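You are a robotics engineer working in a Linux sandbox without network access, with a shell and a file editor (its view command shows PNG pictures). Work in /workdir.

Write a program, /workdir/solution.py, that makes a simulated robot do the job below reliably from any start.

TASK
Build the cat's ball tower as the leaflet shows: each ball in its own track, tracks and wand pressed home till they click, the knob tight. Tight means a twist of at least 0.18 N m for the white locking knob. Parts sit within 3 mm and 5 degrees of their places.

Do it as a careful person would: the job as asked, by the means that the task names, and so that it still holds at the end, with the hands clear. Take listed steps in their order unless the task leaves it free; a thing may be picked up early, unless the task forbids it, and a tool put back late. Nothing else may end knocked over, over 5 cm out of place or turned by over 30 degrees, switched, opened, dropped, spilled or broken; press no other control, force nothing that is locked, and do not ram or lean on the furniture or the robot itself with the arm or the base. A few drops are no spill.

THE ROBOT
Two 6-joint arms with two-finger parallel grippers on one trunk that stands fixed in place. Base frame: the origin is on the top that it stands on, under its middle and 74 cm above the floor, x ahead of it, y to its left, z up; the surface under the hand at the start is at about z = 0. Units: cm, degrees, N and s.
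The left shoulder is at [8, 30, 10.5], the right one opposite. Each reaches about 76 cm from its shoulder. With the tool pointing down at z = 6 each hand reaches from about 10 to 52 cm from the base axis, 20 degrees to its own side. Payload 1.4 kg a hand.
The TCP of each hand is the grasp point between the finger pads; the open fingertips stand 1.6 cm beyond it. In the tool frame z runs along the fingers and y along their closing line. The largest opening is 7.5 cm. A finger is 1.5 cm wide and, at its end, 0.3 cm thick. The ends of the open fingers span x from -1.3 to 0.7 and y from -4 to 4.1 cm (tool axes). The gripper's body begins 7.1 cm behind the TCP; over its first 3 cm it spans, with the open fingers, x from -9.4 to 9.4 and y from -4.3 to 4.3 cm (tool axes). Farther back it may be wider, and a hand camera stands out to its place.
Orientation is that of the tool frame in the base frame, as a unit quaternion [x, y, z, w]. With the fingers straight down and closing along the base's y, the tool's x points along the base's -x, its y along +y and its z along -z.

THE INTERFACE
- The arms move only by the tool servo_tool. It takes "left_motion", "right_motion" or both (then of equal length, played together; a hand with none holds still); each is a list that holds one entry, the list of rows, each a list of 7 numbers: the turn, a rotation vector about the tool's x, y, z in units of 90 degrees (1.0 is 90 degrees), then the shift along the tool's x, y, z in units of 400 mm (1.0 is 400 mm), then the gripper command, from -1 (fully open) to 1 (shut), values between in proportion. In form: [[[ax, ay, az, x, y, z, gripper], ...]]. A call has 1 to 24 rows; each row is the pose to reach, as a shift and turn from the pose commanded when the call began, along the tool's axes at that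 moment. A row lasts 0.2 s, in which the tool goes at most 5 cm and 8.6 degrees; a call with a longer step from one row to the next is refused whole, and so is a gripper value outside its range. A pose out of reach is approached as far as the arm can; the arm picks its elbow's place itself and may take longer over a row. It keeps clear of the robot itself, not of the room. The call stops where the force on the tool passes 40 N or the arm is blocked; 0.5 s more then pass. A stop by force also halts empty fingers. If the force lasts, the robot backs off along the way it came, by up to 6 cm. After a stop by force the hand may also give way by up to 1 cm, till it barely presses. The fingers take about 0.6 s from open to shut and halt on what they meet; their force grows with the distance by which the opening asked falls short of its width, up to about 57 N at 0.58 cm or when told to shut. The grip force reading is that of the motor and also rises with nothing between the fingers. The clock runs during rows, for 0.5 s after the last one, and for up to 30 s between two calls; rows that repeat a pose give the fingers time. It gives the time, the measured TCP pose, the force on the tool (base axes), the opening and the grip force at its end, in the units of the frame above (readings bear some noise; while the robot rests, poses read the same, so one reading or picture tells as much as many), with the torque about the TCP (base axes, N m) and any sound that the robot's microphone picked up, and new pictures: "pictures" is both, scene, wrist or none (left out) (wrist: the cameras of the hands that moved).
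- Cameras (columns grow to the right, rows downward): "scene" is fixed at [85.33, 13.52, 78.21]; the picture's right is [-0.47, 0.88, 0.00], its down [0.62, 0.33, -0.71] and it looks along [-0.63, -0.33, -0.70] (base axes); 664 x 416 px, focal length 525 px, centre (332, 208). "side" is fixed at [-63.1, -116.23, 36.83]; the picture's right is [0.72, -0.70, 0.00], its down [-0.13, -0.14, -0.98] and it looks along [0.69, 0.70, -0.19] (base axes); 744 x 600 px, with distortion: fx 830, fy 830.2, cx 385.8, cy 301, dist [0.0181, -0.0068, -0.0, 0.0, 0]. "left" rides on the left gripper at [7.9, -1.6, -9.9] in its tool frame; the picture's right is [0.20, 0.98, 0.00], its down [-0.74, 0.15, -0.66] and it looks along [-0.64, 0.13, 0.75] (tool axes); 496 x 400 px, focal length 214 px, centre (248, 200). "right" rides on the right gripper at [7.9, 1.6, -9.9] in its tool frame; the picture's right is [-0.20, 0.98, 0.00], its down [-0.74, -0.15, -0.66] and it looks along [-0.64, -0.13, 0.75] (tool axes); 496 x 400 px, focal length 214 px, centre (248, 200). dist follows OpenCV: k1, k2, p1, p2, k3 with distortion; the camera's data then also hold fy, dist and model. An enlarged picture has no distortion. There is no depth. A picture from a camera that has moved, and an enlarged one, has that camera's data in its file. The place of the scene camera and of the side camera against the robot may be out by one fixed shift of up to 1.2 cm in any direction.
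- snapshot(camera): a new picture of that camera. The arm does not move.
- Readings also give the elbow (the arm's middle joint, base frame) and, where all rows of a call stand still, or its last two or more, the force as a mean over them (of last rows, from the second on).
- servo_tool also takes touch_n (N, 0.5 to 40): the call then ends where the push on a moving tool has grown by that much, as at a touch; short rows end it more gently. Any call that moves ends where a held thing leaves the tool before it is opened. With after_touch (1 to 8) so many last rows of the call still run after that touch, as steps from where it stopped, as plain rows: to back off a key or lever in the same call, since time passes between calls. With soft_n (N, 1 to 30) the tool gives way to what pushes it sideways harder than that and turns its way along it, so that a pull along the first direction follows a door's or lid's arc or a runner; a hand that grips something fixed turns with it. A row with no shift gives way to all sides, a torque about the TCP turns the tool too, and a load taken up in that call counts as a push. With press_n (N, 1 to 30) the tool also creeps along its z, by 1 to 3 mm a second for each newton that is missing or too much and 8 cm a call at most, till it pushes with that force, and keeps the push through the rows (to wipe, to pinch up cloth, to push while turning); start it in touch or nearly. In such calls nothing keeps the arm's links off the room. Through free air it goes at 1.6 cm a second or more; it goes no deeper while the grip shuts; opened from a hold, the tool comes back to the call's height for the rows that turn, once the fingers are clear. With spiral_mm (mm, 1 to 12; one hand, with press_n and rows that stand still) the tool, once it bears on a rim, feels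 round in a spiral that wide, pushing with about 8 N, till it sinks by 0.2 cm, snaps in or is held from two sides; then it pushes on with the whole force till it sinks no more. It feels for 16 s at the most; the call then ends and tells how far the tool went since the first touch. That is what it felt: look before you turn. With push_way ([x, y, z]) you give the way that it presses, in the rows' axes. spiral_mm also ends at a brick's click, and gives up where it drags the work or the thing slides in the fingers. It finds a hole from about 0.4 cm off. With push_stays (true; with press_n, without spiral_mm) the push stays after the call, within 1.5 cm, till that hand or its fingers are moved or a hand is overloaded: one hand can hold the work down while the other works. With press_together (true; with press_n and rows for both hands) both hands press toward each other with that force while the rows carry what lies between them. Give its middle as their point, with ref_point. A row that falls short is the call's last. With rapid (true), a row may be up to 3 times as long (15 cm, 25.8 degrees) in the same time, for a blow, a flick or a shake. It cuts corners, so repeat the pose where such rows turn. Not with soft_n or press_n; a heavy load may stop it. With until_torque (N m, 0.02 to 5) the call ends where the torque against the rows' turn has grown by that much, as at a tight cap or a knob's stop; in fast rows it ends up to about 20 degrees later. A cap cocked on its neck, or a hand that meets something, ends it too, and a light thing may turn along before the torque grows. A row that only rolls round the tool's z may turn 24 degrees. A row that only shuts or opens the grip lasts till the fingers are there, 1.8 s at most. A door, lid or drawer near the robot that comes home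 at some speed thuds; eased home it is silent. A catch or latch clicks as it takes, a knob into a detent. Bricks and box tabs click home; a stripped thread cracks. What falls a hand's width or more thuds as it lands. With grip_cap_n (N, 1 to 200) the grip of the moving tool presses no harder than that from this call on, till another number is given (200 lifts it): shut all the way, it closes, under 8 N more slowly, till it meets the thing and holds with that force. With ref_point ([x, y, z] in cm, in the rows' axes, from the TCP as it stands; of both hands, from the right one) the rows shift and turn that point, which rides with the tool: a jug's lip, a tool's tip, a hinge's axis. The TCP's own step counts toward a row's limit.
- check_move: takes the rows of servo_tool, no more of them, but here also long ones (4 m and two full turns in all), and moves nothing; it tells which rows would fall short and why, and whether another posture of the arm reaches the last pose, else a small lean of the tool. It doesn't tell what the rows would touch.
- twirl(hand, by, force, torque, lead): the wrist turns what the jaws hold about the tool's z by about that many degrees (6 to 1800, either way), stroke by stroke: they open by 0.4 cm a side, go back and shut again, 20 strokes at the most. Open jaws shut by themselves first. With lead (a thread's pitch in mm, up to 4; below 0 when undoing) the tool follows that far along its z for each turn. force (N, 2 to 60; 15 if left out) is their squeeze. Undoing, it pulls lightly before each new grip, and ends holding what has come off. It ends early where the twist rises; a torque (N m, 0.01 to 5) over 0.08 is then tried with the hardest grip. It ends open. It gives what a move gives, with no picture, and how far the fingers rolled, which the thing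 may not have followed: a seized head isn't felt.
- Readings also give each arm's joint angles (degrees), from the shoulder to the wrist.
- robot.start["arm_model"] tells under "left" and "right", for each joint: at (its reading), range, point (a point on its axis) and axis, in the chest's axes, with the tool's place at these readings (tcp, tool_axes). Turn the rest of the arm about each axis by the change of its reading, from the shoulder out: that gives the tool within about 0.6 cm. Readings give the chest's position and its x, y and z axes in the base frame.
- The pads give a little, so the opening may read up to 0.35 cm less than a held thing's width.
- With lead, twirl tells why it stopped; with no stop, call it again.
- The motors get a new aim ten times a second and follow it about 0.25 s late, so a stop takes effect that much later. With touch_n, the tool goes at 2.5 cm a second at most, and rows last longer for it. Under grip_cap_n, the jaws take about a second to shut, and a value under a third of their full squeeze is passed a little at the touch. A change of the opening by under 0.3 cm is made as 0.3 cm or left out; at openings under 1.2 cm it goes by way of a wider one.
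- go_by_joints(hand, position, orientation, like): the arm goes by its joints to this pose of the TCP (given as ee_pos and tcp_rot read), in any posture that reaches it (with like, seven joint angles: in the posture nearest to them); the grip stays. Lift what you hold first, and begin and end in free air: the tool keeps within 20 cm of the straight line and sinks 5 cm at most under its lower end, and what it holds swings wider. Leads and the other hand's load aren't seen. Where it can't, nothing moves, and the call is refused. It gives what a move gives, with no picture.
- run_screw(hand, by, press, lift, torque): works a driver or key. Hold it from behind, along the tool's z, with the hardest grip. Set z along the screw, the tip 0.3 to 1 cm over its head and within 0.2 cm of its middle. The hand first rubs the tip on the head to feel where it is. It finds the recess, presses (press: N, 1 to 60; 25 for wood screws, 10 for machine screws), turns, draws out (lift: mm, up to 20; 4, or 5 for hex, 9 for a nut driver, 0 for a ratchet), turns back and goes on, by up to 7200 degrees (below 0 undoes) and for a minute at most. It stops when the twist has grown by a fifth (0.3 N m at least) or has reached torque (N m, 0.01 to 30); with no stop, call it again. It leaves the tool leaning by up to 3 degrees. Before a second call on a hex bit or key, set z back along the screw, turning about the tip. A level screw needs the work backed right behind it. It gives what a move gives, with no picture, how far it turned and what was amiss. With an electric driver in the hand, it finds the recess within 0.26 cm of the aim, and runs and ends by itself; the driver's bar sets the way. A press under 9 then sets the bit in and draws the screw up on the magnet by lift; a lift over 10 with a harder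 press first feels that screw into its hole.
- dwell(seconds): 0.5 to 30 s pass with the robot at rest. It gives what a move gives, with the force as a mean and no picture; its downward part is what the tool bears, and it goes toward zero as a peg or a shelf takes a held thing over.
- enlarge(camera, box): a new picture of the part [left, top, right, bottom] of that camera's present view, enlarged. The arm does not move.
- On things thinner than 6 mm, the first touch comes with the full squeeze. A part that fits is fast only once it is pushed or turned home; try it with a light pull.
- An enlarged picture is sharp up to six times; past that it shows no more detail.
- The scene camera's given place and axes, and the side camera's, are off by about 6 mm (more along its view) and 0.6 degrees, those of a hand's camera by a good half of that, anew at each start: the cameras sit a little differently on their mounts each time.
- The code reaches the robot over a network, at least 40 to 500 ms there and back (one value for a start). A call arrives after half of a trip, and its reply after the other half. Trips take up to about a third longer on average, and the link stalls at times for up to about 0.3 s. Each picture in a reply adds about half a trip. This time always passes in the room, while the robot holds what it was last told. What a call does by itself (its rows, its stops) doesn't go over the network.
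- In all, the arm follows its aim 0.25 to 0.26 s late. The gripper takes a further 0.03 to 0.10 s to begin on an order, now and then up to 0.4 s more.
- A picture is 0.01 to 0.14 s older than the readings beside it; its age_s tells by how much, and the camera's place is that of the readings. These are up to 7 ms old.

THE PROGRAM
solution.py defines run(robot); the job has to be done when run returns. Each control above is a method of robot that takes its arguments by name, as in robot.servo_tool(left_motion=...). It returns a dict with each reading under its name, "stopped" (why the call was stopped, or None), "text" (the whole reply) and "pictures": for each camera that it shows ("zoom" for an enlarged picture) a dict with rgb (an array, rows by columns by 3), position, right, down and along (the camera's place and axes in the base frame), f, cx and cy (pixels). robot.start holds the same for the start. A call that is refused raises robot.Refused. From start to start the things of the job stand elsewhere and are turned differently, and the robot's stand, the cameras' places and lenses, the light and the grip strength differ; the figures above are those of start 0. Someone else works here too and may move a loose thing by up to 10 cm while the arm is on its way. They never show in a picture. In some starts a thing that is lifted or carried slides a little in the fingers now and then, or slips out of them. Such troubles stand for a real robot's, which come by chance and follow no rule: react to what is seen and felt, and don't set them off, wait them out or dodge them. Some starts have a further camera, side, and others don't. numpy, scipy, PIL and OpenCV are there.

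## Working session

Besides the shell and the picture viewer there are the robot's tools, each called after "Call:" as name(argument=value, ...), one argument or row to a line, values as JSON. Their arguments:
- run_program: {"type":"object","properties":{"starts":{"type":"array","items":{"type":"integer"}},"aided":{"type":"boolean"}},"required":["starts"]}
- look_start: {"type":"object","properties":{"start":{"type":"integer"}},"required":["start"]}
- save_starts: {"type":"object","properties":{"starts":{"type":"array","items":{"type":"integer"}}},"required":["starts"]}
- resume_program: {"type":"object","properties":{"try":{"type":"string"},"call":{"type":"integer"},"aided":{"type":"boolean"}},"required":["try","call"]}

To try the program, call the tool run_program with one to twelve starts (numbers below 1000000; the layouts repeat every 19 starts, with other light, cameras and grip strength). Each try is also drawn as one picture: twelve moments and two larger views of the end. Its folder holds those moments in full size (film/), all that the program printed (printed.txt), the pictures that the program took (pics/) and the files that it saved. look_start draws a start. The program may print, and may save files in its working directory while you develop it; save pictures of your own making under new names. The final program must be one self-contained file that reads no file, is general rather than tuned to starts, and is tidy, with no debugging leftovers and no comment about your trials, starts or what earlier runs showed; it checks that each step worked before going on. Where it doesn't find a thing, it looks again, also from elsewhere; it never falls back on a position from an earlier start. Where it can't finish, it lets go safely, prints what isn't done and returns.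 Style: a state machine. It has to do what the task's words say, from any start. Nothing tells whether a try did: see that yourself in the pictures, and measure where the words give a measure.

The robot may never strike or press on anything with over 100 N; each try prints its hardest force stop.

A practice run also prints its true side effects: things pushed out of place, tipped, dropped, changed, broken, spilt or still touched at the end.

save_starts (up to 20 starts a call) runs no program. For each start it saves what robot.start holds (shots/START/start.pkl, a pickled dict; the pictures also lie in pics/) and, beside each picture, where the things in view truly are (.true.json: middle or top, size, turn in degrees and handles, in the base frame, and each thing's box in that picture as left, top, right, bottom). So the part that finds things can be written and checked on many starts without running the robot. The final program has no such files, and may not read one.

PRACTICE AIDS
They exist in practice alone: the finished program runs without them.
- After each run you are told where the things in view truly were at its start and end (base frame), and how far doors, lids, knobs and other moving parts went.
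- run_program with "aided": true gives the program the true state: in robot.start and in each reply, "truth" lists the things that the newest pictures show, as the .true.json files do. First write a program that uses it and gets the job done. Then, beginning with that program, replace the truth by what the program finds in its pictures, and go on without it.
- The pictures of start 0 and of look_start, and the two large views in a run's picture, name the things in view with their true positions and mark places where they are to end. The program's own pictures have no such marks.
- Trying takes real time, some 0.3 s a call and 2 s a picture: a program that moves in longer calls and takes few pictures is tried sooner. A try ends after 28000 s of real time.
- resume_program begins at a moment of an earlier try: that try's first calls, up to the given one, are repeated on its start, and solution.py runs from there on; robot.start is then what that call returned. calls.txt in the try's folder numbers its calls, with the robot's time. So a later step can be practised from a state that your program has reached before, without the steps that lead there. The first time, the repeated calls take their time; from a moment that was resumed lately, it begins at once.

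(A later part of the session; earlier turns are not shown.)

```bash
cd /workdir/dev; sed -n 1,340p p5_job.py
```

```text
# ---------------------------------------------------------------- the parts

# pad: the point in the tool frame that takes the part's axis at 'height'. width: what the fingers meet there.
# level: the height of the part's underside in the finished tower. lean: how far the hand may lean, in degrees.
# drop: how far it sinks once it has found its seat. push: the force that it takes. state: the state that fastens it.
Part = namedtuple("Part", "pad height width squeeze level lean drop push state")
PARTS = {
    "yellow ball": Part((-0.15, 0, 0.8), 1.75, 3.5, 30, 0.7, 36, 0.0, 0, "lay_ball"),
    "teal track": Part((-0.2, 0, 0.4), 3.2, 4.2, 60, 4.9, 30, 0.3, 26, "press_home"),
    "pink ball": Part((-0.15, 0, 0.8), 1.75, 3.5, 30, 5.3, 36, 0.0, 0, "lay_ball"),
    "orange track": Part((-0.2, 0, 0.4), 3.2, 4.2, 60, 9.5, 30, 0.3, 26, "press_home"),
    "green ball": Part((-0.15, 0, 0.8), 1.75, 3.5, 30, 9.9, 36, 0.0, 0, "lay_ball"),
    "cover": Part((-0.1, 0, 1.0), 1.45, 3.6, 40, 14.1, 36, 0.4, 0, "lay_cover"),
    "knob": Part((-0.15, 0, 0.6), 1.9, 3.4, 60, 15.9, 40, 0.16, 12, "start_knob"),
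    "wand": Part((-0.25, 0, 0.4), 7.8, 2.4, 60, 17.4, 55, 0.5, 20, "press_home"),
}
CHANNELS = {"yellow ball": 6.8, "pink ball": 5.6, "green ball": 4.4}
TABLE = ((8.0, 44.5), (-74.0, 66.0))
TRAY_FLOOR = 0.4
LOOSE_TOP = 9.8
ASKEW = (1.3, 1.2, 4.5 * DEG)
TIGHT = 0.18
TWIST_MARGIN = 0.15

HAND_POINTS = np.array([(x, side * y, z) for side in (-1, 1) for x, y, z in (
    (0.6, 3.0, 1.5), (-0.6, 3.0, 1.3), (0.6, 4.2, -1.5), (-3.0, 3.3, -1.5), (0.7, 5.4, -5.0), (-5.0, 3.5, -4.0), (-9.0, 4.3, -7.0),
    (1.5, 4.3, -7.1), (-3.5, 0.0, -7.1), (1.5, 0.0, -7.1), (5.5, 2.5, -8.0), (9.4, 3.5, -7.5), (9.4, 0.0, -7.5), (10.0, 2.5, -12.0))])


class Trouble(Exception):
    """A step did not work. It names the state that deals with it."""

    def __init__(self, reason, state):
        super().__init__(reason)
        self.state = state


def stack(names):
    """The shapes of the foot and of these parts on it, but for the balls."""
    return SHAPES["foot"] + [shape.raised(PARTS[name].level) for name in names if name not in CHANNELS for shape in SHAPES[name]]


def cage(shapes, frame, margin=0.0):
    """Points round the shapes at their top and bottom."""
    angles = np.arange(16) * np.pi / 8
    rings = []
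    for shape in shapes:
        tiers = [(shape.radius, shape.bottom), (shape.radius, shape.top)] if isinstance(shape, Ball) else shape.profile
        rings += [ring_points(radius + margin, height + k * margin / 2, angles) for radius, height in tiers for k in (-1, 1)]
    return carry(frame, np.vstack(rings))


def collides(points, shapes, place, margin):
    radius, height = np.hypot(*(points[:, :2] - place[:2]).T), points[:, 2] - place[2]
    tiers = np.vstack([[(shape.radius, shape.top)] if isinstance(shape, Ball) else shape.profile for shape in shapes])
    return bool(((radius[:, None] < tiers[:, 0] + margin) & (height[:, None] < tiers[:, 1] + min(margin, 1.2))).any())


# ---------------------------------------------------------------- the job

class Job:
    def __init__(self, robot):
        self.robot = robot
        self.arms = {hand: Arm(robot, hand) for hand in HANDS}
        self.arm = self.arms["right"]
        self.places, self.hints, self.built = {}, {}, []
        self.name = self.held = self.origin = self.fastened = None
        self.lean = self.twist = self.nearer = 0.0
        self.aim, self.tried, self.barred, self.torques, self.setbacks = np.zeros(3), [], [], [], 0

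    def run(self):
        state = "survey"
        while state != "done":
            state = self.step(state)

    def step(self, state):
        try:
            return getattr(self, state)()
        except (Trouble, self.robot.Refused) as trouble:
            print(f"{state}: {trouble}")
            self.setbacks += 1
            if state == "give_up":
                return "done"
            return getattr(trouble, "state", "let_go") if self.setbacks <= 14 else "give_up"

    # -- the scene

    def shapes(self, name):
        """A thing's shapes; the foot carries all that is built on it."""
        return stack(self.built) if name == "foot" else SHAPES[name]

    def top(self, name):
        return max(shape.top for shape in self.shapes(name))

    def floor(self, name):
        return {"foot": 0.0, "wand": TRAY_FLOOR + 0.3}.get(name, TRAY_FLOOR)

    def missing(self):
        in_hand = [self.name] if self.held is not None else []
        return [name for name in ("foot", *PARTS) if name not in (*self.places, *self.built, *in_hand)]

    def lose(self, name):
        self.hints[name] = [self.places.pop(name)]
        return Trouble(f"the {name} is not where it was", "search")

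    def doubt_places(self):
        """After a knock or a fall any thing may have moved, so each is to be found again."""
        self.hints.update({name: [place] for name, place in self.places.items()})
        self.places.clear()

    def lies_home(self, place):
        """Whether the part, seen at that place, is in its channel or on its seat."""
        offset = place - self.places["foot"] - PARTS[self.name].level * UP
        return abs(np.hypot(*offset[:2]) - CHANNELS.get(self.name, 0.0)) < 1.2 and abs(offset[2]) < 0.9

    def look(self, arm, points=None):
        """A picture in which what the hand holds counts as hiding the rest."""
        picture = arm.look(points)
        if self.held is not None and arm is self.arm:
            self.hide_part(picture, picture.tool @ self.held, 0.4)
        return picture

    def hide_part(self, picture, frame, margin):
        picture.hide(picture.shape_mask(SHAPES[self.name], frame), margin * picture.scale(frame[:3, 3]))

    def seek(self, picture, name, near=None, within=0.0):
        """Scores and rough places for the thing, from its colour alone, best first: on the table, or near a place."""
        area, floor = (TABLE, self.floor(name)) if near is None else ([(middle - within, middle + within) for middle in near[:2]], near[2])
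        shapes = self.shapes(name)
        marks = [shape for shape in shapes if shape.radius > 5][-2:] or shapes[-1:]
        return sorted((found for mark in marks for found in search(picture, mark, floor, area)), key=lambda found: -found[0])

    def seek_on_tower(self, picture):
        return self.seek(picture, self.name, self.places["foot"] + PARTS[self.name].level * UP, CHANNELS.get(self.name, 0.0) + 2)

    def measure(self, arm, picture, name, rough, spread=None, tiers=(0, 3)):
        """The thing's place from the edges of some of its tiers, or None. Large things also show the arm its errors."""
        shapes, riders = self.shapes(name)[slice(*tiers)], self.shapes(name)[tiers[1]:]
        large = shapes[0].radius > 5
        fit = Fit(picture, shapes, pose(None, rough), spread or ((1.0, 0.7, 2 * DEG) if large else (1.0, 0.3, 0.3 * DEG)), riders)
        if fit.support < (0.37 if large else 0.43) or fit.colour < np.interp(fit.support, (0.5, 0.8), (0.55, 0.3)) or fit.doubt > 0.25:
            return None
        seen = inverse(picture.camera) @ fit.frame
        if large and spread is None and fit.tilt_doubt < 0.45 * DEG and fit.support > 0.42:
            arm.learn(picture, fit.frame, self.floor(name), 0.08 if name == "foot" else 0.2)
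        height = self.top(name) if name == "foot" else PARTS[name].height
        return carry(picture.camera @ seen, height * UP) - height * UP

    def measure_tower(self, arm, picture, rough, spread=None):
        """The foot's place, or None. Once the knob is on, the cover and the knob stand for the tower."""
        if "knob" not in self.built:
            return self.measure(arm, picture, "foot", rough, spread)
        by_cover = self.measure(arm, picture, "foot", rough, None, (3, 4))
        by_knob = self.measure(arm, picture, "foot", rough if by_cover is None else by_cover, None, (4, 5))
        return by_cover if by_knob is None else by_knob

    def sight(self, arm, name, guess):
        """The thing's place from an enlarged picture of where it is thought to be, or None."""
        picture = self.look(arm, cage(self.shapes(name), pose(None, guess), 1.5))
        score, rough = self.seek(picture, name, guess, 2.0)[0]
        trials = [(rough, None), (guess, None), (rough, ASKEW)] if score > 0.3 and name != "knob" else [(guess, None)]
        for start, spread in trials:
            place = self.measure_tower(arm, picture, start, spread) if name == "foot" else self.measure(arm, picture, name, start, spread)
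            if place is not None:
                return place
        return None

    def compare(self, frame):
        """Measures the part, thought to be at that pose, and the tower. Gives the part's true pose and the fit's support."""
        arm, name, foot = self.arm, self.name, self.places["foot"]
        tower, part = self.shapes("foot"), cage(SHAPES[name], frame, 0.8)
        marks = tower[3:] if name == "wand" else tower[max(len(tower) - 2, 0):]
        picture = arm.look(np.vstack([part, cage(marks, pose(None, foot), 0.6)]))
        close = arm.look(part) if name == "knob" else picture
        fit = self.fit_part(close, frame)
        seen = inverse(close.tool) @ fit.frame
        self.hide_part(picture, fit.frame, 0.2)
        place = self.measure_tower(arm, picture, foot, (0.8, 0.12, 0.25 * DEG) if "track" in name else None)
        if place is None:
            raise self.lose("foot")
        self.places["foot"] = place
        return picture.tool @ seen, fit.support

    def fit_part(self, picture, frame):
        """The part's fit near that pose. Where that is poor, a held part may have swung between the pads."""
        fits, pads = [], picture.tool @ pose(None, PARTS[self.name].pad)
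        swings = self.held is not None and self.name not in CHANNELS
        for angle in np.radians([0, 6, -6, 13, -13, 21, -21] if swings else [0]):
            guess = pads @ pose(about(1, angle)) @ inverse(pads) @ frame
            fits.append(Fit(picture, SHAPES[self.name], guess, (0.4, 0.4, 0.1 * DEG if self.name in CHANNELS else 2 * DEG)))
            if fits[-1].support > (0.48 if SHAPES[self.name][0].radius > 5 else 0.6):
                break
        return max(fits, key=lambda fit: fit.support)

    def inspect(self):
        """Measures the held part and the tower. Gives the part's offset from its seat."""
        self.check_hold()
        frame, support = self.compare(self.arm.frame @ self.held)
        if support > (0.45 if self.name in CHANNELS else 0.25):
            self.held = inverse(self.arm.frame) @ shifted(frame, self.nearer * self.sight_line(frame))
        elif self.name not in CHANNELS:
            raise Trouble(f"the {self.name} is not seen in the fingers", "let_go")
        return carry(self.arm.frame, self.held[:3, 3]) - self.seat(self.arm, self.name)

    def sight_line(self, frame):
        return unit((self.arm.frame @ self.arm.mount)[:3, 3] - frame[:3, 3])

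    def holding(self):
        return -0.55 < self.arm.gap - PARTS[self.name].width < 0.25

    def check_hold(self):
        if not self.holding():
            raise Trouble(f"the {self.name} is not in the fingers", "let_go")

    # -- getting about

    def envelope(self, arm, frame):
        points = HAND_POINTS
        if self.held is not None and arm is self.arm:
            points = np.vstack([points, cage(SHAPES[self.name], self.held)[::2], self.held[:3, 3]])
        return carry(frame, points)

    def obstructed(self, points, margin, spare=()):
        return any(collides(points, self.shapes(name), place, margin) for name, place in self.places.items() if name not in spare)

    def over_tower(self, points):
        """Whether the points clear the tower, even if it has been pushed a good way or bears the missing part."""
        tower = stack(self.built + [name for name in self.missing() if name == self.name])
        if "foot" in self.places:
            return not collides(points, tower, self.places["foot"], 8.0)
        return points[:, 2].min() > tower[-1].top + 1.2

    def travel(self, arm, goal, **options):
        """Up, over everything, and down to the goal."""
        start = arm.frame
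        if np.linalg.norm(start[:2, 3] - goal[:2, 3]) < 2.5 and angle_between(start[:3, 2], goal[:3, 2]) < 12 * DEG:
            return arm.go(goal, 1.5, **options)
        for height in max(start[2, 3], goal[2, 3]) + np.arange(0, 30, 1.5):
            tops = [arm.leaned(shifted(frame, (height - frame[2, 3]) * UP)) for frame in (start, goal)]
            across = arm.line(*tops, 2.5)
            swept = np.vstack([self.envelope(arm, frame) for frame in [tops[0], *across]])
            if swept[:, 2].min() > LOOSE_TOP + 0.8 and self.over_tower(swept):
                across = [arm.leaned(frame) for frame in across]
                return arm.follow(arm.line(start, tops[0], 1.8) + across + arm.line(tops[1], goal, 1.8), **options)
        raise Trouble("there is no clear way for the hand", "give_up")

    def lookout(self, arm, position, twist=0.0):
        """A pose to look from, over that position and clear of all things."""
        frame = arm.link.aimed(np.r_[position[:2], 16.5], 4 * DEG, twist)
        while not (self.envelope(arm, frame)[:, 2].min() > LOOSE_TOP + 0.8 and self.over_tower(self.envelope(arm, frame))):
            frame = shifted(frame, UP)
        return arm.leaned(frame)

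    def vantage(self, place):
        """The hand and the lookout that have the best view of a place; a free hand sees more."""
        options = []
        for arm in self.arms.values():
            for twist in np.radians([0, 45, -45, 90, -90]):
                for back in (2, 7, 13, 20, 28):
                    position = place - ring_points(back, 0.0, arm.link.heading(place) + twist)
                    if 13 < arm.link.radius(position) < 44 and position[0] < TABLE[0][1] - 4:
                        facing = arm.link.heading(place) + twist - arm.link.heading(position)
                        frame = self.lookout(arm, position, facing)
                        ray = carry(inverse(frame @ arm.mount), place)
                        cost = angle_between(ray, (0, -0.35, 1)) / DEG + np.linalg.norm(ray) + abs(facing) / DEG / 12
                        if arm.ease(frame) > 0:
                            options.append((cost + 15 * (self.held is not None and arm is self.arm), len(options), arm, frame))
        return min(options)[2:] if options else None

    def park(self, arm):
        goal = self.lookout(arm, arm.link.point((70 if arm.hand == "left" else -70) * DEG, 25, 0))
        if np.linalg.norm(arm.frame[:3, 3] - goal[:3, 3]) > 4:
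            self.travel(arm, goal)

    def make_room(self, arm):
        for other in self.arms.values():
            if other is not arm:
                self.park(other)

    # -- planning

    def hold_pose(self, arm, name, place, lean, twist=0.0):
        """The tool's pose when it holds the part upright with its underside at that place."""
        part = PARTS[name]
        return arm.link.aimed(place + part.height * UP, lean, twist) @ pose(None, -np.array(part.pad))

    def seat(self, arm, name):
        """Where the part's underside is to end. A ball goes to the near side of its channel if there is room for the hand."""
        foot = self.places["foot"]
        side = np.pi if arm.link.radius(foot) > 27 else 0.0
        return foot + PARTS[name].level * UP + ring_points(CHANNELS.get(name, 0.0), 0.0, arm.link.heading(foot) + side)

    def upright_at(self, place):
        """The tool's pose that holds the part upright at that place, as it now sits in the fingers."""
        rotation = self.hold_pose(self.arm, self.name, place, self.lean, self.twist)[:3, :3]
        if self.name not in CHANNELS:
            rotation = swing(rotation @ self.held[:3, 2], UP) @ rotation
        return pose(rotation, place - rotation @ self.held[:3, 3])

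    def over_seat(self, lift):
        return self.upright_at(self.seat(self.arm, self.name) + self.aim + lift * UP)

    def approach_height(self, name):
        """How far over its grip the hand is clear of the part."""
        return self.top(name) - PARTS[name].height + 2.2

    def entry_height(self, name):
        """How far over its seat the part first touches the tower."""
        return 1.2 if name in CHANNELS else self.top("foot") - PARTS[name].level

    def plan(self, name):
        """Hand, lean and twist that suit both the place where the part lies and its seat."""
        options = []
        for arm in self.arms.values():
            for lean in np.arange(0, PARTS[name].lean + 1, 2) * DEG:
                seated = self.hold_pose(arm, name, self.seat(arm, name), lean)
                q = arm.solve(seated)
                pushed = arm.true_pose(q + arm.spring(q, PARTS[name].push))
                ease = min(arm.ease(seated), arm.ease(pushed) + 1, arm.ease(shifted(seated, (self.entry_height(name) + 1.0) * UP)))
                for twist in np.radians([0, 25, -25, 50, -50, 80, -80]) if ease > -3 else []:
                    grasp = self.hold_pose(arm, name, self.places[name], lean, twist)
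                    points = carry(grasp, HAND_POINTS)
                    crowding = sum(self.obstructed(points, margin, [name]) for margin in (0.6, 0.0, -0.5))
                    if points[:, 2][HAND_POINTS[:, 2] < -5].min() > 2.2 and crowding < 3:
                        both = min(ease, arm.ease(grasp), arm.ease(shifted(grasp, self.approach_height(name) * UP)))
                        far = arm.link.radius(self.places[name]) + arm.link.radius(self.places["foot"])
                        failures = sum(abs(line @ grasp[:3, 1]) > 0.8 for part, line in self.barred if part == name)
                        merit = min(both, 6.0) * 3 - (lean + abs(twist) / 2) / DEG / 4 - far / 8 - 15 * (crowding + 2 * failures)
                        options.append((merit, arm.hand, lean, twist))
                        if both > 0 and not crowding + failures:
                            break
        return max(options)[1:] if options else None

    def sweep(self, arm, lean):
        """The least and the most twist with which the hand can hold the knob on its stud."""
        limits = []
        for sign in (-1, 1):
            twist = 0.0
```

```bash
cd /workdir/dev; sed -n 340,670p p5_job.py; cat xcommon.py xlog.py xdebug.py mk.sh
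```

```text
            twist = 0.0
            while twist < 52 * DEG and all(
                    arm.ease(self.hold_pose(arm, "knob", self.seat(arm, "knob") + lift * UP, lean, sign * (twist + 5 * DEG))) > 2
                    for lift in (0.0, 1.5)):
                twist += 5 * DEG
            limits.append(sign * twist)
        return limits

    # -- states: finding things

    def survey(self):
        """Both hands look over the table from five sides, and learn their errors from the large parts."""
        sightings = {}
        for arm in self.arms.values():
            sign, pictures = (1 if arm.hand == "left" else -1), []
            for heading in sign * np.radians([-56, -28, 0, 28, 56]):
                self.travel(arm, self.lookout(arm, arm.link.point(heading, 21, 0)))
                pictures.append(self.robot.snapshot(camera=arm.hand)["pictures"][arm.hand])
            arm.find_mount([Picture(data) for data in (*pictures, self.robot.start["pictures"][arm.hand])])
            self.park(arm)
            pictures = [arm.picture(data) for data in pictures]
            for name in sorted(self.missing(), key=lambda name: -SHAPES[name][0].radius):
                for picture in pictures:
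                    arm.locate(picture)
                    score, rough = self.seek(picture, name)[0]
                    distance = np.linalg.norm(rough - picture.camera[:3, 3])
                    if score > 0.35 and distance < 55:
                        place = None if name == "knob" else self.measure(arm, picture, name, rough)
                        sightings.setdefault(name, []).append((place is not None, score - distance / 100, tuple(rough if place is None else place)))
        for name, found in sightings.items():
            found.sort(reverse=True)
            self.hints[name] = [np.array(place) for _, _, place in found[:4]]
            if found[0][0]:
                self.places[name] = self.hints[name][0]
        return "search"

    def places_to_search(self):
        """Where things were last seen, then where the scene camera suspects them, then all over the table."""
        for name in self.missing():
            yield from (hint for hint in self.hints.get(name, []) if name in self.missing())
        if self.missing():
            picture = Picture(self.robot.snapshot(camera="scene")["pictures"]["scene"])
            for name in self.missing():
                yield from (hint for score, hint in self.seek(picture, name) if score > 0.3 and name in self.missing())
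        for x, order in ((17, 1), (35, -1)):
            yield from (np.array([x, y, 0.0]) for y in np.arange(-66, 67, 14.5)[::order] if self.missing())

    def search(self):
        for arm, frame in filter(None, map(self.vantage, self.places_to_search())):
            self.make_room(arm)
            self.travel(arm, frame)
            picture = self.look(arm)
            for name in self.missing():
                on_tower = self.seek_on_tower(picture)[:1] if name == self.name and "foot" in self.places else []
                for score, rough in on_tower + self.seek(picture, name):
                    if name not in self.places and score > 0.33 and np.linalg.norm(rough - picture.camera[:3, 3]) < 45:
                        place = self.sight(arm, name, rough)
                        if place is not None:
                            self.places[name] = place
        for name in {"foot", self.name} & set(self.missing()):
            raise Trouble(f"the {name} can't be found", "give_up")
        return "choose" if self.held is None else "carry_over"

    # -- states: fetching a part

    def choose(self):
        self.name = next((name for name in PARTS if name not in self.built), None)
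        if self.name is None:
            return "finish"
        if {"foot", self.name} & set(self.missing()):
            return "search"
        if not self.lies_home(self.places[self.name]):
            self.fastened = None
        elif self.name in CHANNELS or self.fastened == self.name and (self.name != "knob" or self.knob_tight()):
            del self.places[self.name]
            self.built.append(self.name)
            return "choose"
        plan = self.plan(self.name)
        if plan is None:
            raise Trouble(f"no hand can bring the {self.name} to the tower", "give_up")
        hand, self.lean, self.twist = plan
        self.arm, self.aim = self.arms[hand], np.zeros(3)
        self.make_room(self.arm)
        return "approach"

    def approach(self):
        """Comes down over the part in stages, looking at each."""
        arm, name = self.arm, self.name
        opening = min(PARTS[name].width + 2.6, WIDE_OPEN)
        clear = self.approach_height(name)
        for lift, tolerance in ((clear + 3, 3.5), (clear, 0.8), (0.0, 0.6)):
            last = self.places[name]
            goal = shifted(self.hold_pose(arm, name, last, self.lean, self.twist), lift * UP)
            if lift > clear:
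                self.travel(arm, arm.leaned(goal), opening=opening)
            elif not arm.settle(goal, 0.8, 0.2):
                self.barred.append((name, goal[:3, 1]))
                arm.rise(clear + 3 - lift)
                self.doubt_places()
                raise Trouble(f"something is in the way to the {name}", "search")
            place = self.sight(arm, name, last)
            if place is None:
                arm.rise(clear + 3 - lift)
                raise self.lose(name)
            self.places[name] = place
            if np.linalg.norm(place[:2] - last[:2]) > tolerance:
                arm.rise(clear + 3 - lift)
                raise Trouble(f"the {name} has moved", "choose")
        return "grasp"

    def grasp(self):
        arm, name = self.arm, self.name
        self.origin, self.nearer, self.tried = self.places.pop(name), 0.0, []
        self.take(self.origin)
        if self.fastened == name:
            return "regrip_knob"
        arm.go(shifted(arm.frame, 2.5 * UP), 0.7)
        self.check_hold()
        self.twist = self.sweep(arm, self.lean)[1] if name == "knob" else 0.0
        return "carry_over"

    def take(self, place):
        """Shuts the fingers on the part, which stands between them at that place."""
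        arm, part = self.arm, PARTS[self.name]
        goal = self.hold_pose(arm, self.name, place, self.lean, self.twist)
        if np.linalg.norm(goal[:3, 3] - arm.frame[:3, 3]) > 0.15:
            arm.settle(goal, 0.5, 0.15)
        self.held = inverse(arm.frame) @ pose(None, place)
        self.held[1, 3] -= carry(self.held, part.height * UP)[1]
        arm.grip(0.0, 6, grip_cap_n=part.squeeze)
        if not self.holding():
            self.barred.append((self.name, goal[:3, 1]))
            raise Trouble(f"the fingers have missed the {self.name}", "let_go")

    def carry_over(self):
        arm = self.arm
        self.make_room(arm)
        self.travel(arm, arm.leaned(self.over_seat(self.top("foot") + 2.0 - PARTS[self.name].level)))
        if np.hypot(*self.inspect()[:2]) > 2.5:
            raise Trouble(f"the {self.name} is not yet over its seat", "carry_over")
        return "align"

    def align(self):
        entry, self.aim = self.entry_height(self.name), self.likely_seat()
        for lift in (1.0, 0.45, 0.35, 0.35):
            self.arm.settle(self.over_seat(entry + lift), 0.5, 0.12)
            if np.hypot(*(self.inspect() - self.aim)[:2]) < (0.3 if self.name in CHANNELS else 0.18) and lift < 1:
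                break
        return "lay_ball" if self.name in CHANNELS else "insert"

    # -- states: putting it in

    def lower(self, lift, pace):
        self.arm.go(self.over_seat(lift), pace, touching=True)
        self.check_hold()

    def retry(self, reason):
        """Lifts the part off the tower again."""
        self.arm.settle(self.over_seat(self.entry_height(self.name) + 0.8), 0.4, 0.3)
        return Trouble(reason, "align")

    def lay_ball(self):
        self.lower(0.4, 0.5)
        return "release"

    def likely_seat(self):
        """Where the seat most likely is, from where it is seen: each spot that was tried in vain counts against it."""
        spots = np.mgrid[-0.39:0.4:0.03, -0.39:0.4:0.03, 0:1].reshape(3, -1).T
        chance = np.exp(-0.5 * (spots ** 2).sum(1) / 0.1 ** 2)
        for spot in self.tried:
            chance *= 1 - 0.6 * np.exp(-0.5 * ((spots - spot)[:, :2] ** 2).sum(1) / 0.07 ** 2)
        return spots[chance.argmax()]

    def insert(self):
        """Sets the part down lightly, again and again, till it drops into its seat."""
        arm, part, entry = self.arm, PARTS[self.name], self.entry_height(self.name)
        arm.heard.clear()
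        for _ in range(16):
            self.lower(entry - part.drop - 0.35, 0.15)
            offset = self.inspect()
            frame = arm.frame @ self.held
            ray = self.sight_line(frame)
            if offset[2] - self.nearer * ray[2] < entry - part.drop and np.hypot(*offset[:2]) < 0.6:
                self.tried.append(offset)
                self.aim = np.clip(offset, -0.15, 0.15) * [1, 1, 0]
                return part.state
            if self.name == "wand":
                # Its tip rests on the knob. That tells what a picture of so thin a thing tells badly: its distance.
                step = np.clip(self.nearer + 0.8 * (entry - offset[2]) / ray[2], -0.2, 0.5) - self.nearer
                self.nearer, offset = self.nearer + step, offset + step * ray
                self.held = inverse(arm.frame) @ shifted(frame, step * ray)
            self.tried.append(offset)
            self.aim = self.likely_seat()
            arm.settle(self.over_seat(entry + 0.35), 0.3, 0.1)
        raise self.retry(f"the {self.name} does not find its seat")

    def press_home(self):
        self.lower(-0.1, 0.15)
        if not self.arm.heard:
            self.arm.bear_down(PARTS[self.name].push + 10)
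        if not any("snap" in sound or "click" in sound for sound in self.arm.heard):
            raise self.retry(f"the {self.name} did not click")
        return "release"

    def lay_cover(self):
        self.lower(-0.15, 0.25)
        if self.inspect()[2] > 0.3:
            raise self.retry("the cover does not lie on the track")
        self.arm.relax()
        return "release"

    def start_knob(self):
        self.torques = []
        self.stroke()
        offset = self.inspect()
        if offset[2] > 0.84 or np.hypot(*offset[:2]) > 0.3:
            raise self.retry("the knob has not taken the thread")
        self.note_fastened()
        return "regrip_knob"

    def knob_twist(self):
        """The twist that the knob has stood: the torque over that of free turning, in the mean of the last two readings."""
        return np.mean(self.torques[-2:]) - np.median(self.torques) if len(self.torques) > 3 else 0.0

    def knob_tight(self):
        return self.knob_twist() >= TIGHT + TWIST_MARGIN

    def stroke(self):
        """Turns the knob clockwise as far as the hand can, or till it is tight, and holds the tower down meanwhile."""
        arm = self.arm
        frames = arm.orbit(carry(arm.frame, self.held[:3, 3]), self.sweep(arm, self.lean)[0] - self.twist, 3.5 * DEG)
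        while frames and not self.knob_tight():
            count = 1 if self.knob_twist() > TIGHT / 3 else 3
            arm.follow(frames[:count], touching=True, force=9 + 20 * np.clip(self.knob_twist(), 0, 0.3))
            del frames[:count]
            self.torques.append(arm.moment[2])
        arm.relax()

    def regrip_knob(self):
        arm = self.arm
        height = carry(arm.frame, self.held[:3, 3])[2]
        self.open_hand(1.5)
        self.lean = next((lean for lean in np.radians(range(16, 41, 2)) if np.ptp(self.sweep(arm, lean)) > 95 * DEG), self.lean)
        self.twist = self.sweep(arm, self.lean)[1]
        place = np.r_[self.places["foot"][:2], height]
        arm.go(self.hold_pose(arm, "knob", place, self.lean, self.twist), 3.0)
        frame, support = self.compare(pose(None, place))
        if support < 0.25 or np.linalg.norm(frame[:2, 3] - self.places["foot"][:2]) > 0.4:
            raise Trouble("the knob is not on its stud", "let_go")
        self.take(frame[:3, 3])
        return "screw_knob"

    def screw_knob(self):
        self.stroke()
        if self.knob_tight():
            print(f"The knob is tight: it stood {self.knob_twist():.2f} N m.")
            return "release"
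        if len(self.torques) > 400:
            raise Trouble("the knob does not get tight", "give_up")
        return "regrip_knob"

    def note_fastened(self):
        self.fastened, self.hints[self.name] = self.name, [self.seat(self.arm, self.name)]

    def open_hand(self, play):
        self.held = None
        self.arm.grip(PARTS[self.name].width + play)

    def release(self):
        self.note_fastened()
        self.open_hand(0.8 if self.name in CHANNELS else 1.5)
        self.arm.rise(self.approach_height(self.name) + 1 if self.name in CHANNELS else 2.0)
        return "verify"

    def in_place(self):
        arm, name, foot = self.arm, self.name, self.places["foot"]
        if name in CHANNELS:
            score, place = self.seek_on_tower(self.look(arm, cage(self.shapes("foot")[-1:], pose(None, foot), 1.0)))[0]
            return score > 0.35 and self.lies_home(place)
        frame, support = self.compare(pose(None, self.seat(arm, name)))
        misfit, ray = frame[:3, 3] - self.seat(arm, name), self.sight_line(frame)
        misfit -= 0.6 * (misfit @ ray) * ray
        return support > 0.25 and np.linalg.norm(misfit) < 0.35 and angle_between(frame[:3, 2], UP) < 4 * DEG

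    def verify(self):
        if not self.in_place():
            raise Trouble(f"the {self.name} is not seen in its place", "search")
        self.built.append(self.name)
        return "choose"

    # -- states: ending

    def let_go(self):
        """Sets down what the hand still holds, and goes clear."""
        arm = self.arm
        if self.held is not None:
            if not self.holding():
                self.doubt_places()
            elif self.fastened != self.name:
                self.travel(arm, arm.leaned(self.upright_at(self.origin + 3 * UP)))
                arm.go(self.upright_at(self.origin - 0.5 * UP), 0.3, touch_n=6)
            self.hints[self.name] = [carry(arm.frame, self.held[:3, 3]) * [1, 1, 0], self.origin]
            self.open_hand(1.5)
        arm.rise(4.0)
        return "choose"

    def finish(self):
        for arm in self.arms.values():
            self.park(arm)
        print("The ball tower is built.")
        return "done"

    def give_up(self):
        print("Not done:", ", ".join(name for name in PARTS if name not in self.built))
        self.let_go()
        for arm in self.arms.values():
            self.park(arm)
        return "done"


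def run(robot):
    Job(robot).run()

def T(n):
    l=[t for k,t in R.truth.items() if n in k and ('tray' not in k)]
    return l[0] if l else dict(centre=[0,0,0],tilt=0,yaw=0)
def tr(*ns): return [(n,T(n)['centre'],T(n).get('tilt'),T(n).get('yaw')) for n in ns]
def show(tag,r,*ns):
    a=J.arm; P=a.frame@J.held if J.held is not None else a.frame
    say(R.n,tag,P[:3,3]-(J.seat(a,J.name) if 'foot' in J.places and J.name else 0),np.degrees(P[:2,2]),'F',a.force,'M',a.moment,'gap',a.gap,extra(r),tr(*ns))
_send=Arm.send
def send(s,*a,**k):
    r=_send(s,*a,**k)
    if extra(r).strip() or 'press_n' in k or R.tag in('screw_knob','start_knob','press_home'): show('   call '+str({x:y for x,y in k.items() if x!='push_way'}),r,*([J.name.split()[0]] if J.name else []),'foot')
    return r
Arm.send=send
_insp=Job.inspect
def insp(s):
    o=_insp(s); say('   offset',o,'aim',s.aim[:2],tr(s.name.split()[0],'foot')); return o
Job.inspect=insp
_settle=Arm.settle
def settle(s,goal,pace,within):
    n=R.n; ok=_settle(s,goal,pace,within); miss=np.linalg.norm(s.frame[:3,3]-goal[:3,3])
    if not ok or miss>within+0.1: say('   SETTLE',R.n,R.tag,ok,'calls',R.n-n,'miss %.2f within %.2f'%(miss,within))
    return ok
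Arm.settle=settle
_print=print
def print(*a): _print(R.n,*a); say('!!',R.n,*a)
def loop(s,until=None):
    while s!='done' and s!=until:
        say(R.n,'STATE',s,J.name,J.arm.hand,'%.0f %.0f'%(J.lean/DEG,J.twist/DEG),'t',R.state['clock']); R.tag=s; checkpoint(J,R,s)
        s=J.step(s)
def run(robot):
    global R,J
    R=Spy(robot); SPY[0]=R
    try:
        J,s=restore(R) if RESUME else (Job(R),'survey')
        main(s)
    finally: dump(R)
def main(s): loop(s)

import pickle
np.set_printoptions(precision=2,suppress=True,linewidth=200)
class Spy:
    def __init__(s,robot):
        s.r=robot; s.first=s.start=robot.start; s.Refused=robot.Refused; s.log=[]; s.n=0; s.tag=''; s.state=dict(robot.start); s.truth={}
        s.take(robot.start)
    def take(s,r):
        for t in r.get('truth',[]): s.truth[t['name']]=t
    def __getattr__(s,name):
        def call(**k):
            r=getattr(s.r,name)(**k); s.n+=1; s.take(r)
            s.state.update(r)
            s.log.append(dict(n=s.n,name=name,tag=s.tag,args=k,rep={a:b for a,b in r.items() if a!='pictures'},state={a:b for a,b in s.state.items() if a not in('pictures','text','truth','arm_model')}))
            return r
        return call
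    def save(s): pickle.dump(s.log,open('log.pkl','wb'))
def extra(r):
    return ' | '.join(l for l in r['text'].split('\n') if not l.startswith(('left_','right_','clock','chest','right joints','left joints')))

_Fit=Fit; SPY=[None]; FITS=[]
class Fit(_Fit):
    def __init__(s,picture,shapes,guess,spread,riders=()):
        _Fit.__init__(s,picture,shapes,guess,spread,riders)
        R=SPY[0]; p=picture
        im=np.clip(p.rgb*(1-.3*p.hidden[...,None])+p.hidden[...,None]*[30,0,0],0,255).astype(np.uint8)
        for q in p.project(carry(s.frame,s.points)):
            x,y=(q+.5).astype(int)
            if 0<=x<im.shape[1] and 0<=y<im.shape[0]: im[y,x]=(255,255,0)
        t=f'{R.n} {shapes[0].colour}{len(shapes)} sup {s.support:.2f} col {s.colour:.2f} seen {len(s.points)/100:.2f} sd {s.doubt:.2f} {s.tilt_doubt/DEG:.2f}'
        cv2.putText(im,t,(3,14),0,.45,(255,255,0)); cv2.imwrite(f'fit{len(FITS):03d}.jpg',im[:,:,::-1])
        FITS.append(dict(n=R.n,text=t,frame=s.frame,guess=guess,spread=spread,change=s.change,data=p.data,camera=p.camera,tool=getattr(p,'tool',None),hidden=np.packbits(p.hidden>0),shapes=[(x.colour,x.bottom) for x in shapes],riders=[(x.colour,x.bottom) for x in riders]))
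        say(f'  fit{len(FITS)-1}',t,s.frame[:3,3],'axis',np.degrees(s.frame[:2,2]),'chg',s.change[:3])
_pi=Picture.__init__
def _pinit(s,d): _pi(s,d); s.data={k:v for k,v in d.items()}
Picture.__init__=_pinit
LINES=[]
def say(*a): LINES.append(' '.join(str(x) for x in a))
def dump(R):
    R.save(); open('say.txt','w').write('\n'.join(LINES)+'\n')
    for f in FITS:
        if 'rgb' in f['data']: f['data']={k:v for k,v in f['data'].items() if k!='rgb'}
    pickle.dump(FITS,open('fits.pkl','wb'))

CHECK={}
def checkpoint(J,R,state):
    def flat(o,skip): return {k:v for k,v in vars(o).items() if k not in skip}
    CHECK[R.n]=pickle.dumps(dict(state=state,job=flat(J,('robot','arms','arm')),hand=J.arm.hand,truth=R.truth,arms={h:flat(a,('robot','link','lens')) for h,a in J.arms.items()},
        start={**{k:v for k,v in R.first.items() if k!='pictures'},'pictures':{h:{**R.first['pictures'][h],'rgb':None} for h in HANDS}}))
    pickle.dump(CHECK,open('check.pkl','wb'))
def restore(R):
    import base64
    c=pickle.loads(base64.b64decode(RESUME)); now=R.start
    for h in HANDS: c['start']['pictures'][h]['rgb']=np.zeros((400,496,3),np.uint8)
    R.start=R.first=c['start']; J=Job(R); vars(J).update(c['job']); J.arm=J.arms[c['hand']]; R.truth=c['truth']; R.n=RESUME_N
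    for h in HANDS: vars(J.arms[h]).update(c['arms'][h])
    return J,c['state']
cd /workdir/dev; cat p1_base.py p3_vision.py p4_arm.py p5_job.py xlog.py xdebug.py > ../solution.py
if [ -n "$2" ]; then python -c "
import pickle,base64
print('RESUME=',base64.b64encode(pickle.load(open('../runs/$2/check.pkl','rb'))[$3]));print('RESUME_N=$3')" >> ../solution.py; else echo "RESUME=None" >> ../solution.py; fi
cat $1 >> ../solution.py; python -m py_compile ../solution.py
```

```bash
cd /workdir; for r in runs/028_*; do echo == $r; grep -E '^!!|SETTLE.*False' $r/say.txt; done; echo; grep -h SETTLE runs/028_*/say.txt | awk '{print $3,$4}' | sort | uniq -c; cd dev; python sup.py 028
```

```text
== runs/028_start102
!! 450 The knob is tight: it stood 0.38 N m.
!! 505 The ball tower is built.
== runs/028_start103
!! 40 align: the foot is not where it was
!! 51 carry_over: the foot is not where it was
!! 62 carry_over: the yellow ball is not yet over its seat
!! 64 carry_over: the foot is not where it was
!! 83 align: the foot is not where it was
!! 94 carry_over: the yellow ball is not yet over its seat
!! 96 carry_over: the foot is not where it was
!! 195 carry_over: the foot is not where it was
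!! 206 carry_over: the foot is not where it was
!! 218 carry_over: the foot is not where it was
!! 231 carry_over: the foot is not where it was
!! 244 carry_over: the foot is not where it was
!! 257 carry_over: the foot is not where it was
!! 269 carry_over: the foot is not where it was
!! 282 carry_over: the foot is not where it was
!! 282 Not done: orange track, green ball, cover, knob, wand
== runs/028_start108
   SETTLE 42 align False calls 3 miss 0.74 within 0.12
   SETTLE 87 approach False calls 3 miss 0.99 within 0.20
!! 88 approach: something is in the way to the pink ball
   SETTLE 237 approach False calls 3 miss 0.74 within 0.20
!! 238 approach: something is in the way to the knob
   SETTLE 272 align False calls 4 miss 0.82 within 0.12
   SETTLE 277 align False calls 3 miss 0.60 within 0.12
   SETTLE 367 regrip_knob False calls 3 miss 1.07 within 0.15
!! 707 The knob is tight: it stood 0.40 N m.
   SETTLE 718 approach False calls 4 miss 0.79 within 0.20
!! 720 approach: something is in the way to the wand
!! 763 carry_over: the foot is not where it was
   SETTLE 775 align False calls 3 miss 0.97 within 0.12
!! 794 The ball tower is built.
== runs/028_start109
   SETTLE 178 approach False calls 3 miss 0.79 within 0.20
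!! 179 approach: something is in the way to the cover
!! 497 The knob is tight: it stood 0.40 N m.
!! 582 insert: the wand does not find its seat
!! 620 The ball tower is built.
== runs/028_start110
   SETTLE 98 approach False calls 3 miss 0.42 within 0.20
!! 101 approach: something is in the way to the pink ball
   SETTLE 140 align False calls 3 miss 1.17 within 0.12
   SETTLE 161 grasp False calls 3 miss 0.90 within 0.15
!! 514 The knob is tight: it stood 0.34 N m.
   SETTLE 525 approach False calls 4 miss 1.48 within 0.20
!! 528 approach: something is in the way to the wand
   SETTLE 629 align False calls 4 miss 0.54 within 0.12
!! 657 The ball tower is built.
== runs/028_start111
!! 492 The knob is tight: it stood 0.42 N m.
!! 535 The ball tower is built.
== runs/028_start112
!! 177 approach: the cover has moved
   SETTLE 186 approach False calls 4 miss 1.44 within 0.20
!! 187 approach: something is in the way to the cover
!! 505 The knob is tight: it stood 0.42 N m.
!! 559 The ball tower is built.
== runs/028_start113
!! 185 carry_over: the cover is not in the fingers
!! 215 carry_over: the cover is not in the fingers
!! 535 The knob is tight: it stood 0.37 N m.
!! 587 The ball tower is built.
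== runs/028_start114
!! 477 The knob is tight: it stood 0.34 N m.
!! 518 The ball tower is built.
== runs/028_start115
   SETTLE 209 grasp False calls 4 miss 0.69 within 0.15
!! 468 The knob is tight: it stood 0.44 N m.
!! 525 The ball tower is built.
== runs/028_start116
!! 57 verify: the yellow ball is not seen in its place
   SETTLE 152 align False calls 3 miss 0.95 within 0.12
   SETTLE 156 align False calls 3 miss 0.79 within 0.12
!! 536 The knob is tight: it stood 0.33 N m.
   SETTLE 554 grasp False calls 4 miss 0.72 within 0.15
!! 596 The ball tower is built.
== runs/028_start117
!! 473 The knob is tight: it stood 0.39 N m.
!! 524 The ball tower is built.

      8 align False
     18 align True
      7 approach False
     14 approach True
      3 grasp False
      4 grasp True
      8 insert True
      1 regrip_knob False
     10 regrip_knob True
('blue', 'approach', np.True_) 43 med 0.75 0.69/0.98(start117:105) 0.70/0.98(start110:94) 0.70/0.99(start110:93) 0.71/0.98(start109:96)
('blue', 'find', np.True_) 51 med 0.76 0.61/0.95(start110:157) 0.61/1.00(start108:204) 0.65/1.00(start116:10) 0.66/1.00(start110:10)
('blue', 'tower', np.True_) 165 med 0.85 0.51/0.86(start117:112) 0.52/0.86(start109:104) 0.52/0.86(start117:110) 0.52/0.88(start117:114)
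('green', 'approach', np.True_) 33 med 0.81 0.70/0.97(start117:96) 0.74/0.92(start113:79) 0.74/0.96(start109:77) 0.74/0.97(start117:97)
('green', 'find', np.True_) 35 med 0.80 0.64/0.98(start117:28) 0.67/0.97(start103:26) 0.70/0.97(start103:25) 0.73/0.97(start109:28)
('green', 'tower', np.True_) 33 med 0.79 0.56/0.54(start110:91) 0.58/0.56(start115:80) 0.60/0.64(start109:84) 0.63/0.74(start117:103)
('orange', 'approach', np.True_) 36 med 0.57 0.50/1.00(start113:65) 0.51/0.94(start110:73) 0.51/0.97(start103:89) 0.51/0.97(start103:90)
('orange', 'find', np.False_) 11 med 0.30 0.35/0.66(start117:4) 0.34/0.77(start109:5) 0.33/0.44(start113:5) 0.32/0.63(start102:4)
('orange', 'find', np.True_) 51 med 0.59 0.49/0.97(start110:55) 0.51/0.96(start108:21) 0.51/0.99(start103:20) 0.52/0.94(start103:19)
('orange', 'tower', np.True_) 81 med 0.56 0.22/0.98(start117:75) 0.24/0.95(start117:92) 0.24/0.97(start117:76) 0.24/0.98(start117:73)
('pink', 'approach', np.True_) 39 med 0.86 0.60/0.98(start103:81) 0.68/0.98(start116:68) 0.70/0.97(start108:68) 0.71/0.97(start110:64)
('pink', 'find', np.False_) 1 med 0.94 0.94/0.99(start112:24)
('pink', 'find', np.True_) 26 med 0.94 0.78/0.75(start108:24) 0.82/0.75(start108:25) 0.83/0.99(start103:23) 0.85/0.85(start108:57)
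('pink', 'tower', np.True_) 36 med 0.83 0.72/0.92(start109:62) 0.76/0.95(start110:67) 0.76/0.97(start108:71) 0.76/0.98(start112:59)
('purple', 'find', np.False_) 2 med 0.38 0.49/0.90(start103:17) 0.27/0.54(start114:0)
('purple', 'find', np.True_) 71 med 0.60 0.46/0.99(start113:12) 0.49/0.99(start110:1) 0.50/0.98(start110:0) 0.50/0.99(start109:13)
('purple', 'tower', np.True_) 560 med 0.53 0.30/0.72(start103:113) 0.32/0.70(start103:110) 0.32/0.71(start103:101) 0.33/0.72(start103:107)
('red', 'approach', np.True_) 37 med 0.73 0.42/0.80(start115:142) 0.43/0.80(start115:143) 0.44/0.82(start110:162) 0.53/0.80(start110:163)
('red', 'find', np.False_) 17 med 0.26 0.80/0.92(start112:29) 0.71/0.84(start110:26) 0.61/0.86(start103:27) 0.53/0.00(start102:32)
('red', 'find', np.True_) 31 med 0.73 0.18/0.07(start113:104) 0.18/0.07(start113:105) 0.30/0.33(start113:94) 0.32/0.33(start113:93)
('red', 'tower', np.True_) 101 med 0.73 0.65/0.81(start109:198) 0.65/0.82(start113:172) 0.65/0.83(start109:162) 0.65/0.84(start109:234)
('teal', 'approach', np.True_) 36 med 0.68 0.58/0.98(start116:47) 0.58/1.00(start110:40) 0.59/1.00(start110:39) 0.59/1.00(start110:41)
('teal', 'find', np.True_) 48 med 0.60 0.49/0.99(start110:6) 0.49/1.00(start110:5) 0.51/0.99(start110:4) 0.51/1.00(start116:7)
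('teal', 'tower', np.True_) 68 med 0.65 0.57/1.00(start117:44) 0.57/1.00(start117:50) 0.57/1.00(start117:52) 0.58/1.00(start117:46)
('white', 'approach', np.True_) 34 med 0.79 0.61/1.00(start110:108) 0.66/1.00(start108:120) 0.67/1.00(start111:110) 0.71/1.00(start112:115)
('white', 'find', np.False_) 23 med 0.23 0.40/0.00(start109:91) 0.37/0.96(start111:38) 0.37/0.00(start111:35) 0.36/1.00(start111:39)
('white', 'find', np.True_) 22 med 0.64 0.54/1.00(start103:29) 0.57/1.00(start108:116) 0.59/1.00(start108:30) 0.59/1.00(start110:158)
('white', 'tower', np.True_) 346 med 0.75 0.28/0.85(start108:212) 0.62/1.00(start110:178) 0.63/1.00(start109:179) 0.63/1.00(start110:166)
('yellow', 'approach', np.True_) 36 med 0.86 0.66/0.96(start108:33) 0.71/0.96(start103:32) 0.72/0.95(start116:37) 0.74/0.92(start108:32)
('yellow', 'find', np.False_) 2 med 0.33 0.42/0.45(start110:21) 0.24/0.62(start102:9)
('yellow', 'find', np.True_) 29 med 0.94 0.69/0.93(start116:44) 0.77/0.85(start108:22) 0.80/0.92(start108:23) 0.84/1.00(start113:21)
('yellow', 'tower', np.True_) 46 med 0.83 0.58/0.89(start116:42) 0.69/0.95(start116:38) 0.72/0.95(start108:38) 0.72/0.97(start103:41)
```

```bash
cd /workdir/dev; cat shf.py sup.py; python shf.py 028_start103 34 36 39 44; ls ../runs | tail -15
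```

```text
from reg import *
run=sys.argv[1]; its={x[1]:x for x in index(run)}; ims=[]
for i in map(int,sys.argv[2:]):
    F=fit(its[i]); print(i,'sup %.2f col %.2f sd %.2f %.2f'%(F.support,F.colour,F.doubt,F.tilt_doubt/DEG),F.frame[:3,3],np.degrees(F.frame[:2,2]),F.change[:3]); ims.append(draw(F,1.6))
sheet(ims,2,'/tmp/m.png')
import glob,re,collections,numpy as np,pickle,sys
d=collections.defaultdict(list)
key={'purple':'foot','teal':'teal track','orange':'orange track','blue':'cover','white':'knob','red':'wand','yellow':'yellow','pink':'pink','green':'green'}
for run in sys.argv[1:]:
  for f in glob.glob(f'/workdir/runs/{run}_*/say.txt'):
    try: L=pickle.load(open(f.replace('say.txt','log.pkl'),'rb'))
    except: continue
    truth={}; at={}
    for e in L:
        for t in e['rep'].get('truth',[]):
            if 'tray' not in t['name'] and 'shirt' not in t['name']: truth[t['name']]=t['centre']
        at[e['n']]=dict(truth)
    st=None
    for l in open(f):
        m=re.match(r'\d+ STATE (\w+)',l)
        if m: st=m.group(1)
        m=re.match(r'  fit(\d+) (\d+) ([a-z]+)(\d) sup ([\d.]+) col ([\d.]+) seen ([\d.]+) sd ([\d.]+) [\d.]+ \[(.*?)\]',l)
        if m:
            c=m.group(3); p=np.array(m.group(9).split(),float)
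            t=[v for k,v in at.get(int(m.group(2)),{}).items() if key[c] in k and (c=='purple' or 'foot' not in k)]
            if not t: continue
            dist=min(np.hypot(*(p[:2]-np.array(x)[:2])) for x in t)
            grp='find' if st in('survey','search') else 'approach' if st=='approach' else 'tower'
            if float(m.group(8))<=0.25: d[(c,grp,dist<3.0)].append((float(m.group(5)),float(m.group(6)),f.split('/')[-2][4:]+':'+m.group(1)))
for k in sorted(d):
    v=sorted(d[k],reverse=not k[2])
    print(k,len(v),'med %.2f'%np.median([x[0] for x in v]),' '.join('%.2f/%.2f(%s)'%x for x in v[:4]))
34 sup 0.47 col 0.96 sd 0.01 0.10 [29.71 10.73  0.22] [-2.14  1.38] [ 1.51 -0.88  0.26]
36 sup 0.34 col 0.93 sd 0.01 0.10 [29.68 10.91  0.24] [-1.    0.41] [0.19 0.04 0.02]
39 sup 0.35 col 0.93 sd 0.01 0.13 [29.94 10.61  0.22] [-0.57  0.08] [ 1.92 -0.71  0.19]
44 sup 0.34 col 0.94 sd 0.01 0.11 [29.82 10.38 -0.07] [-0.33  0.68] [-0.07 -0.45 -0.22]
026_start105
027_start100
027_start103
028_start102
028_start103
028_start108
028_start109
028_start110
028_start111
028_start112
028_start113
028_start114
028_start115
028_start116
028_start117
```

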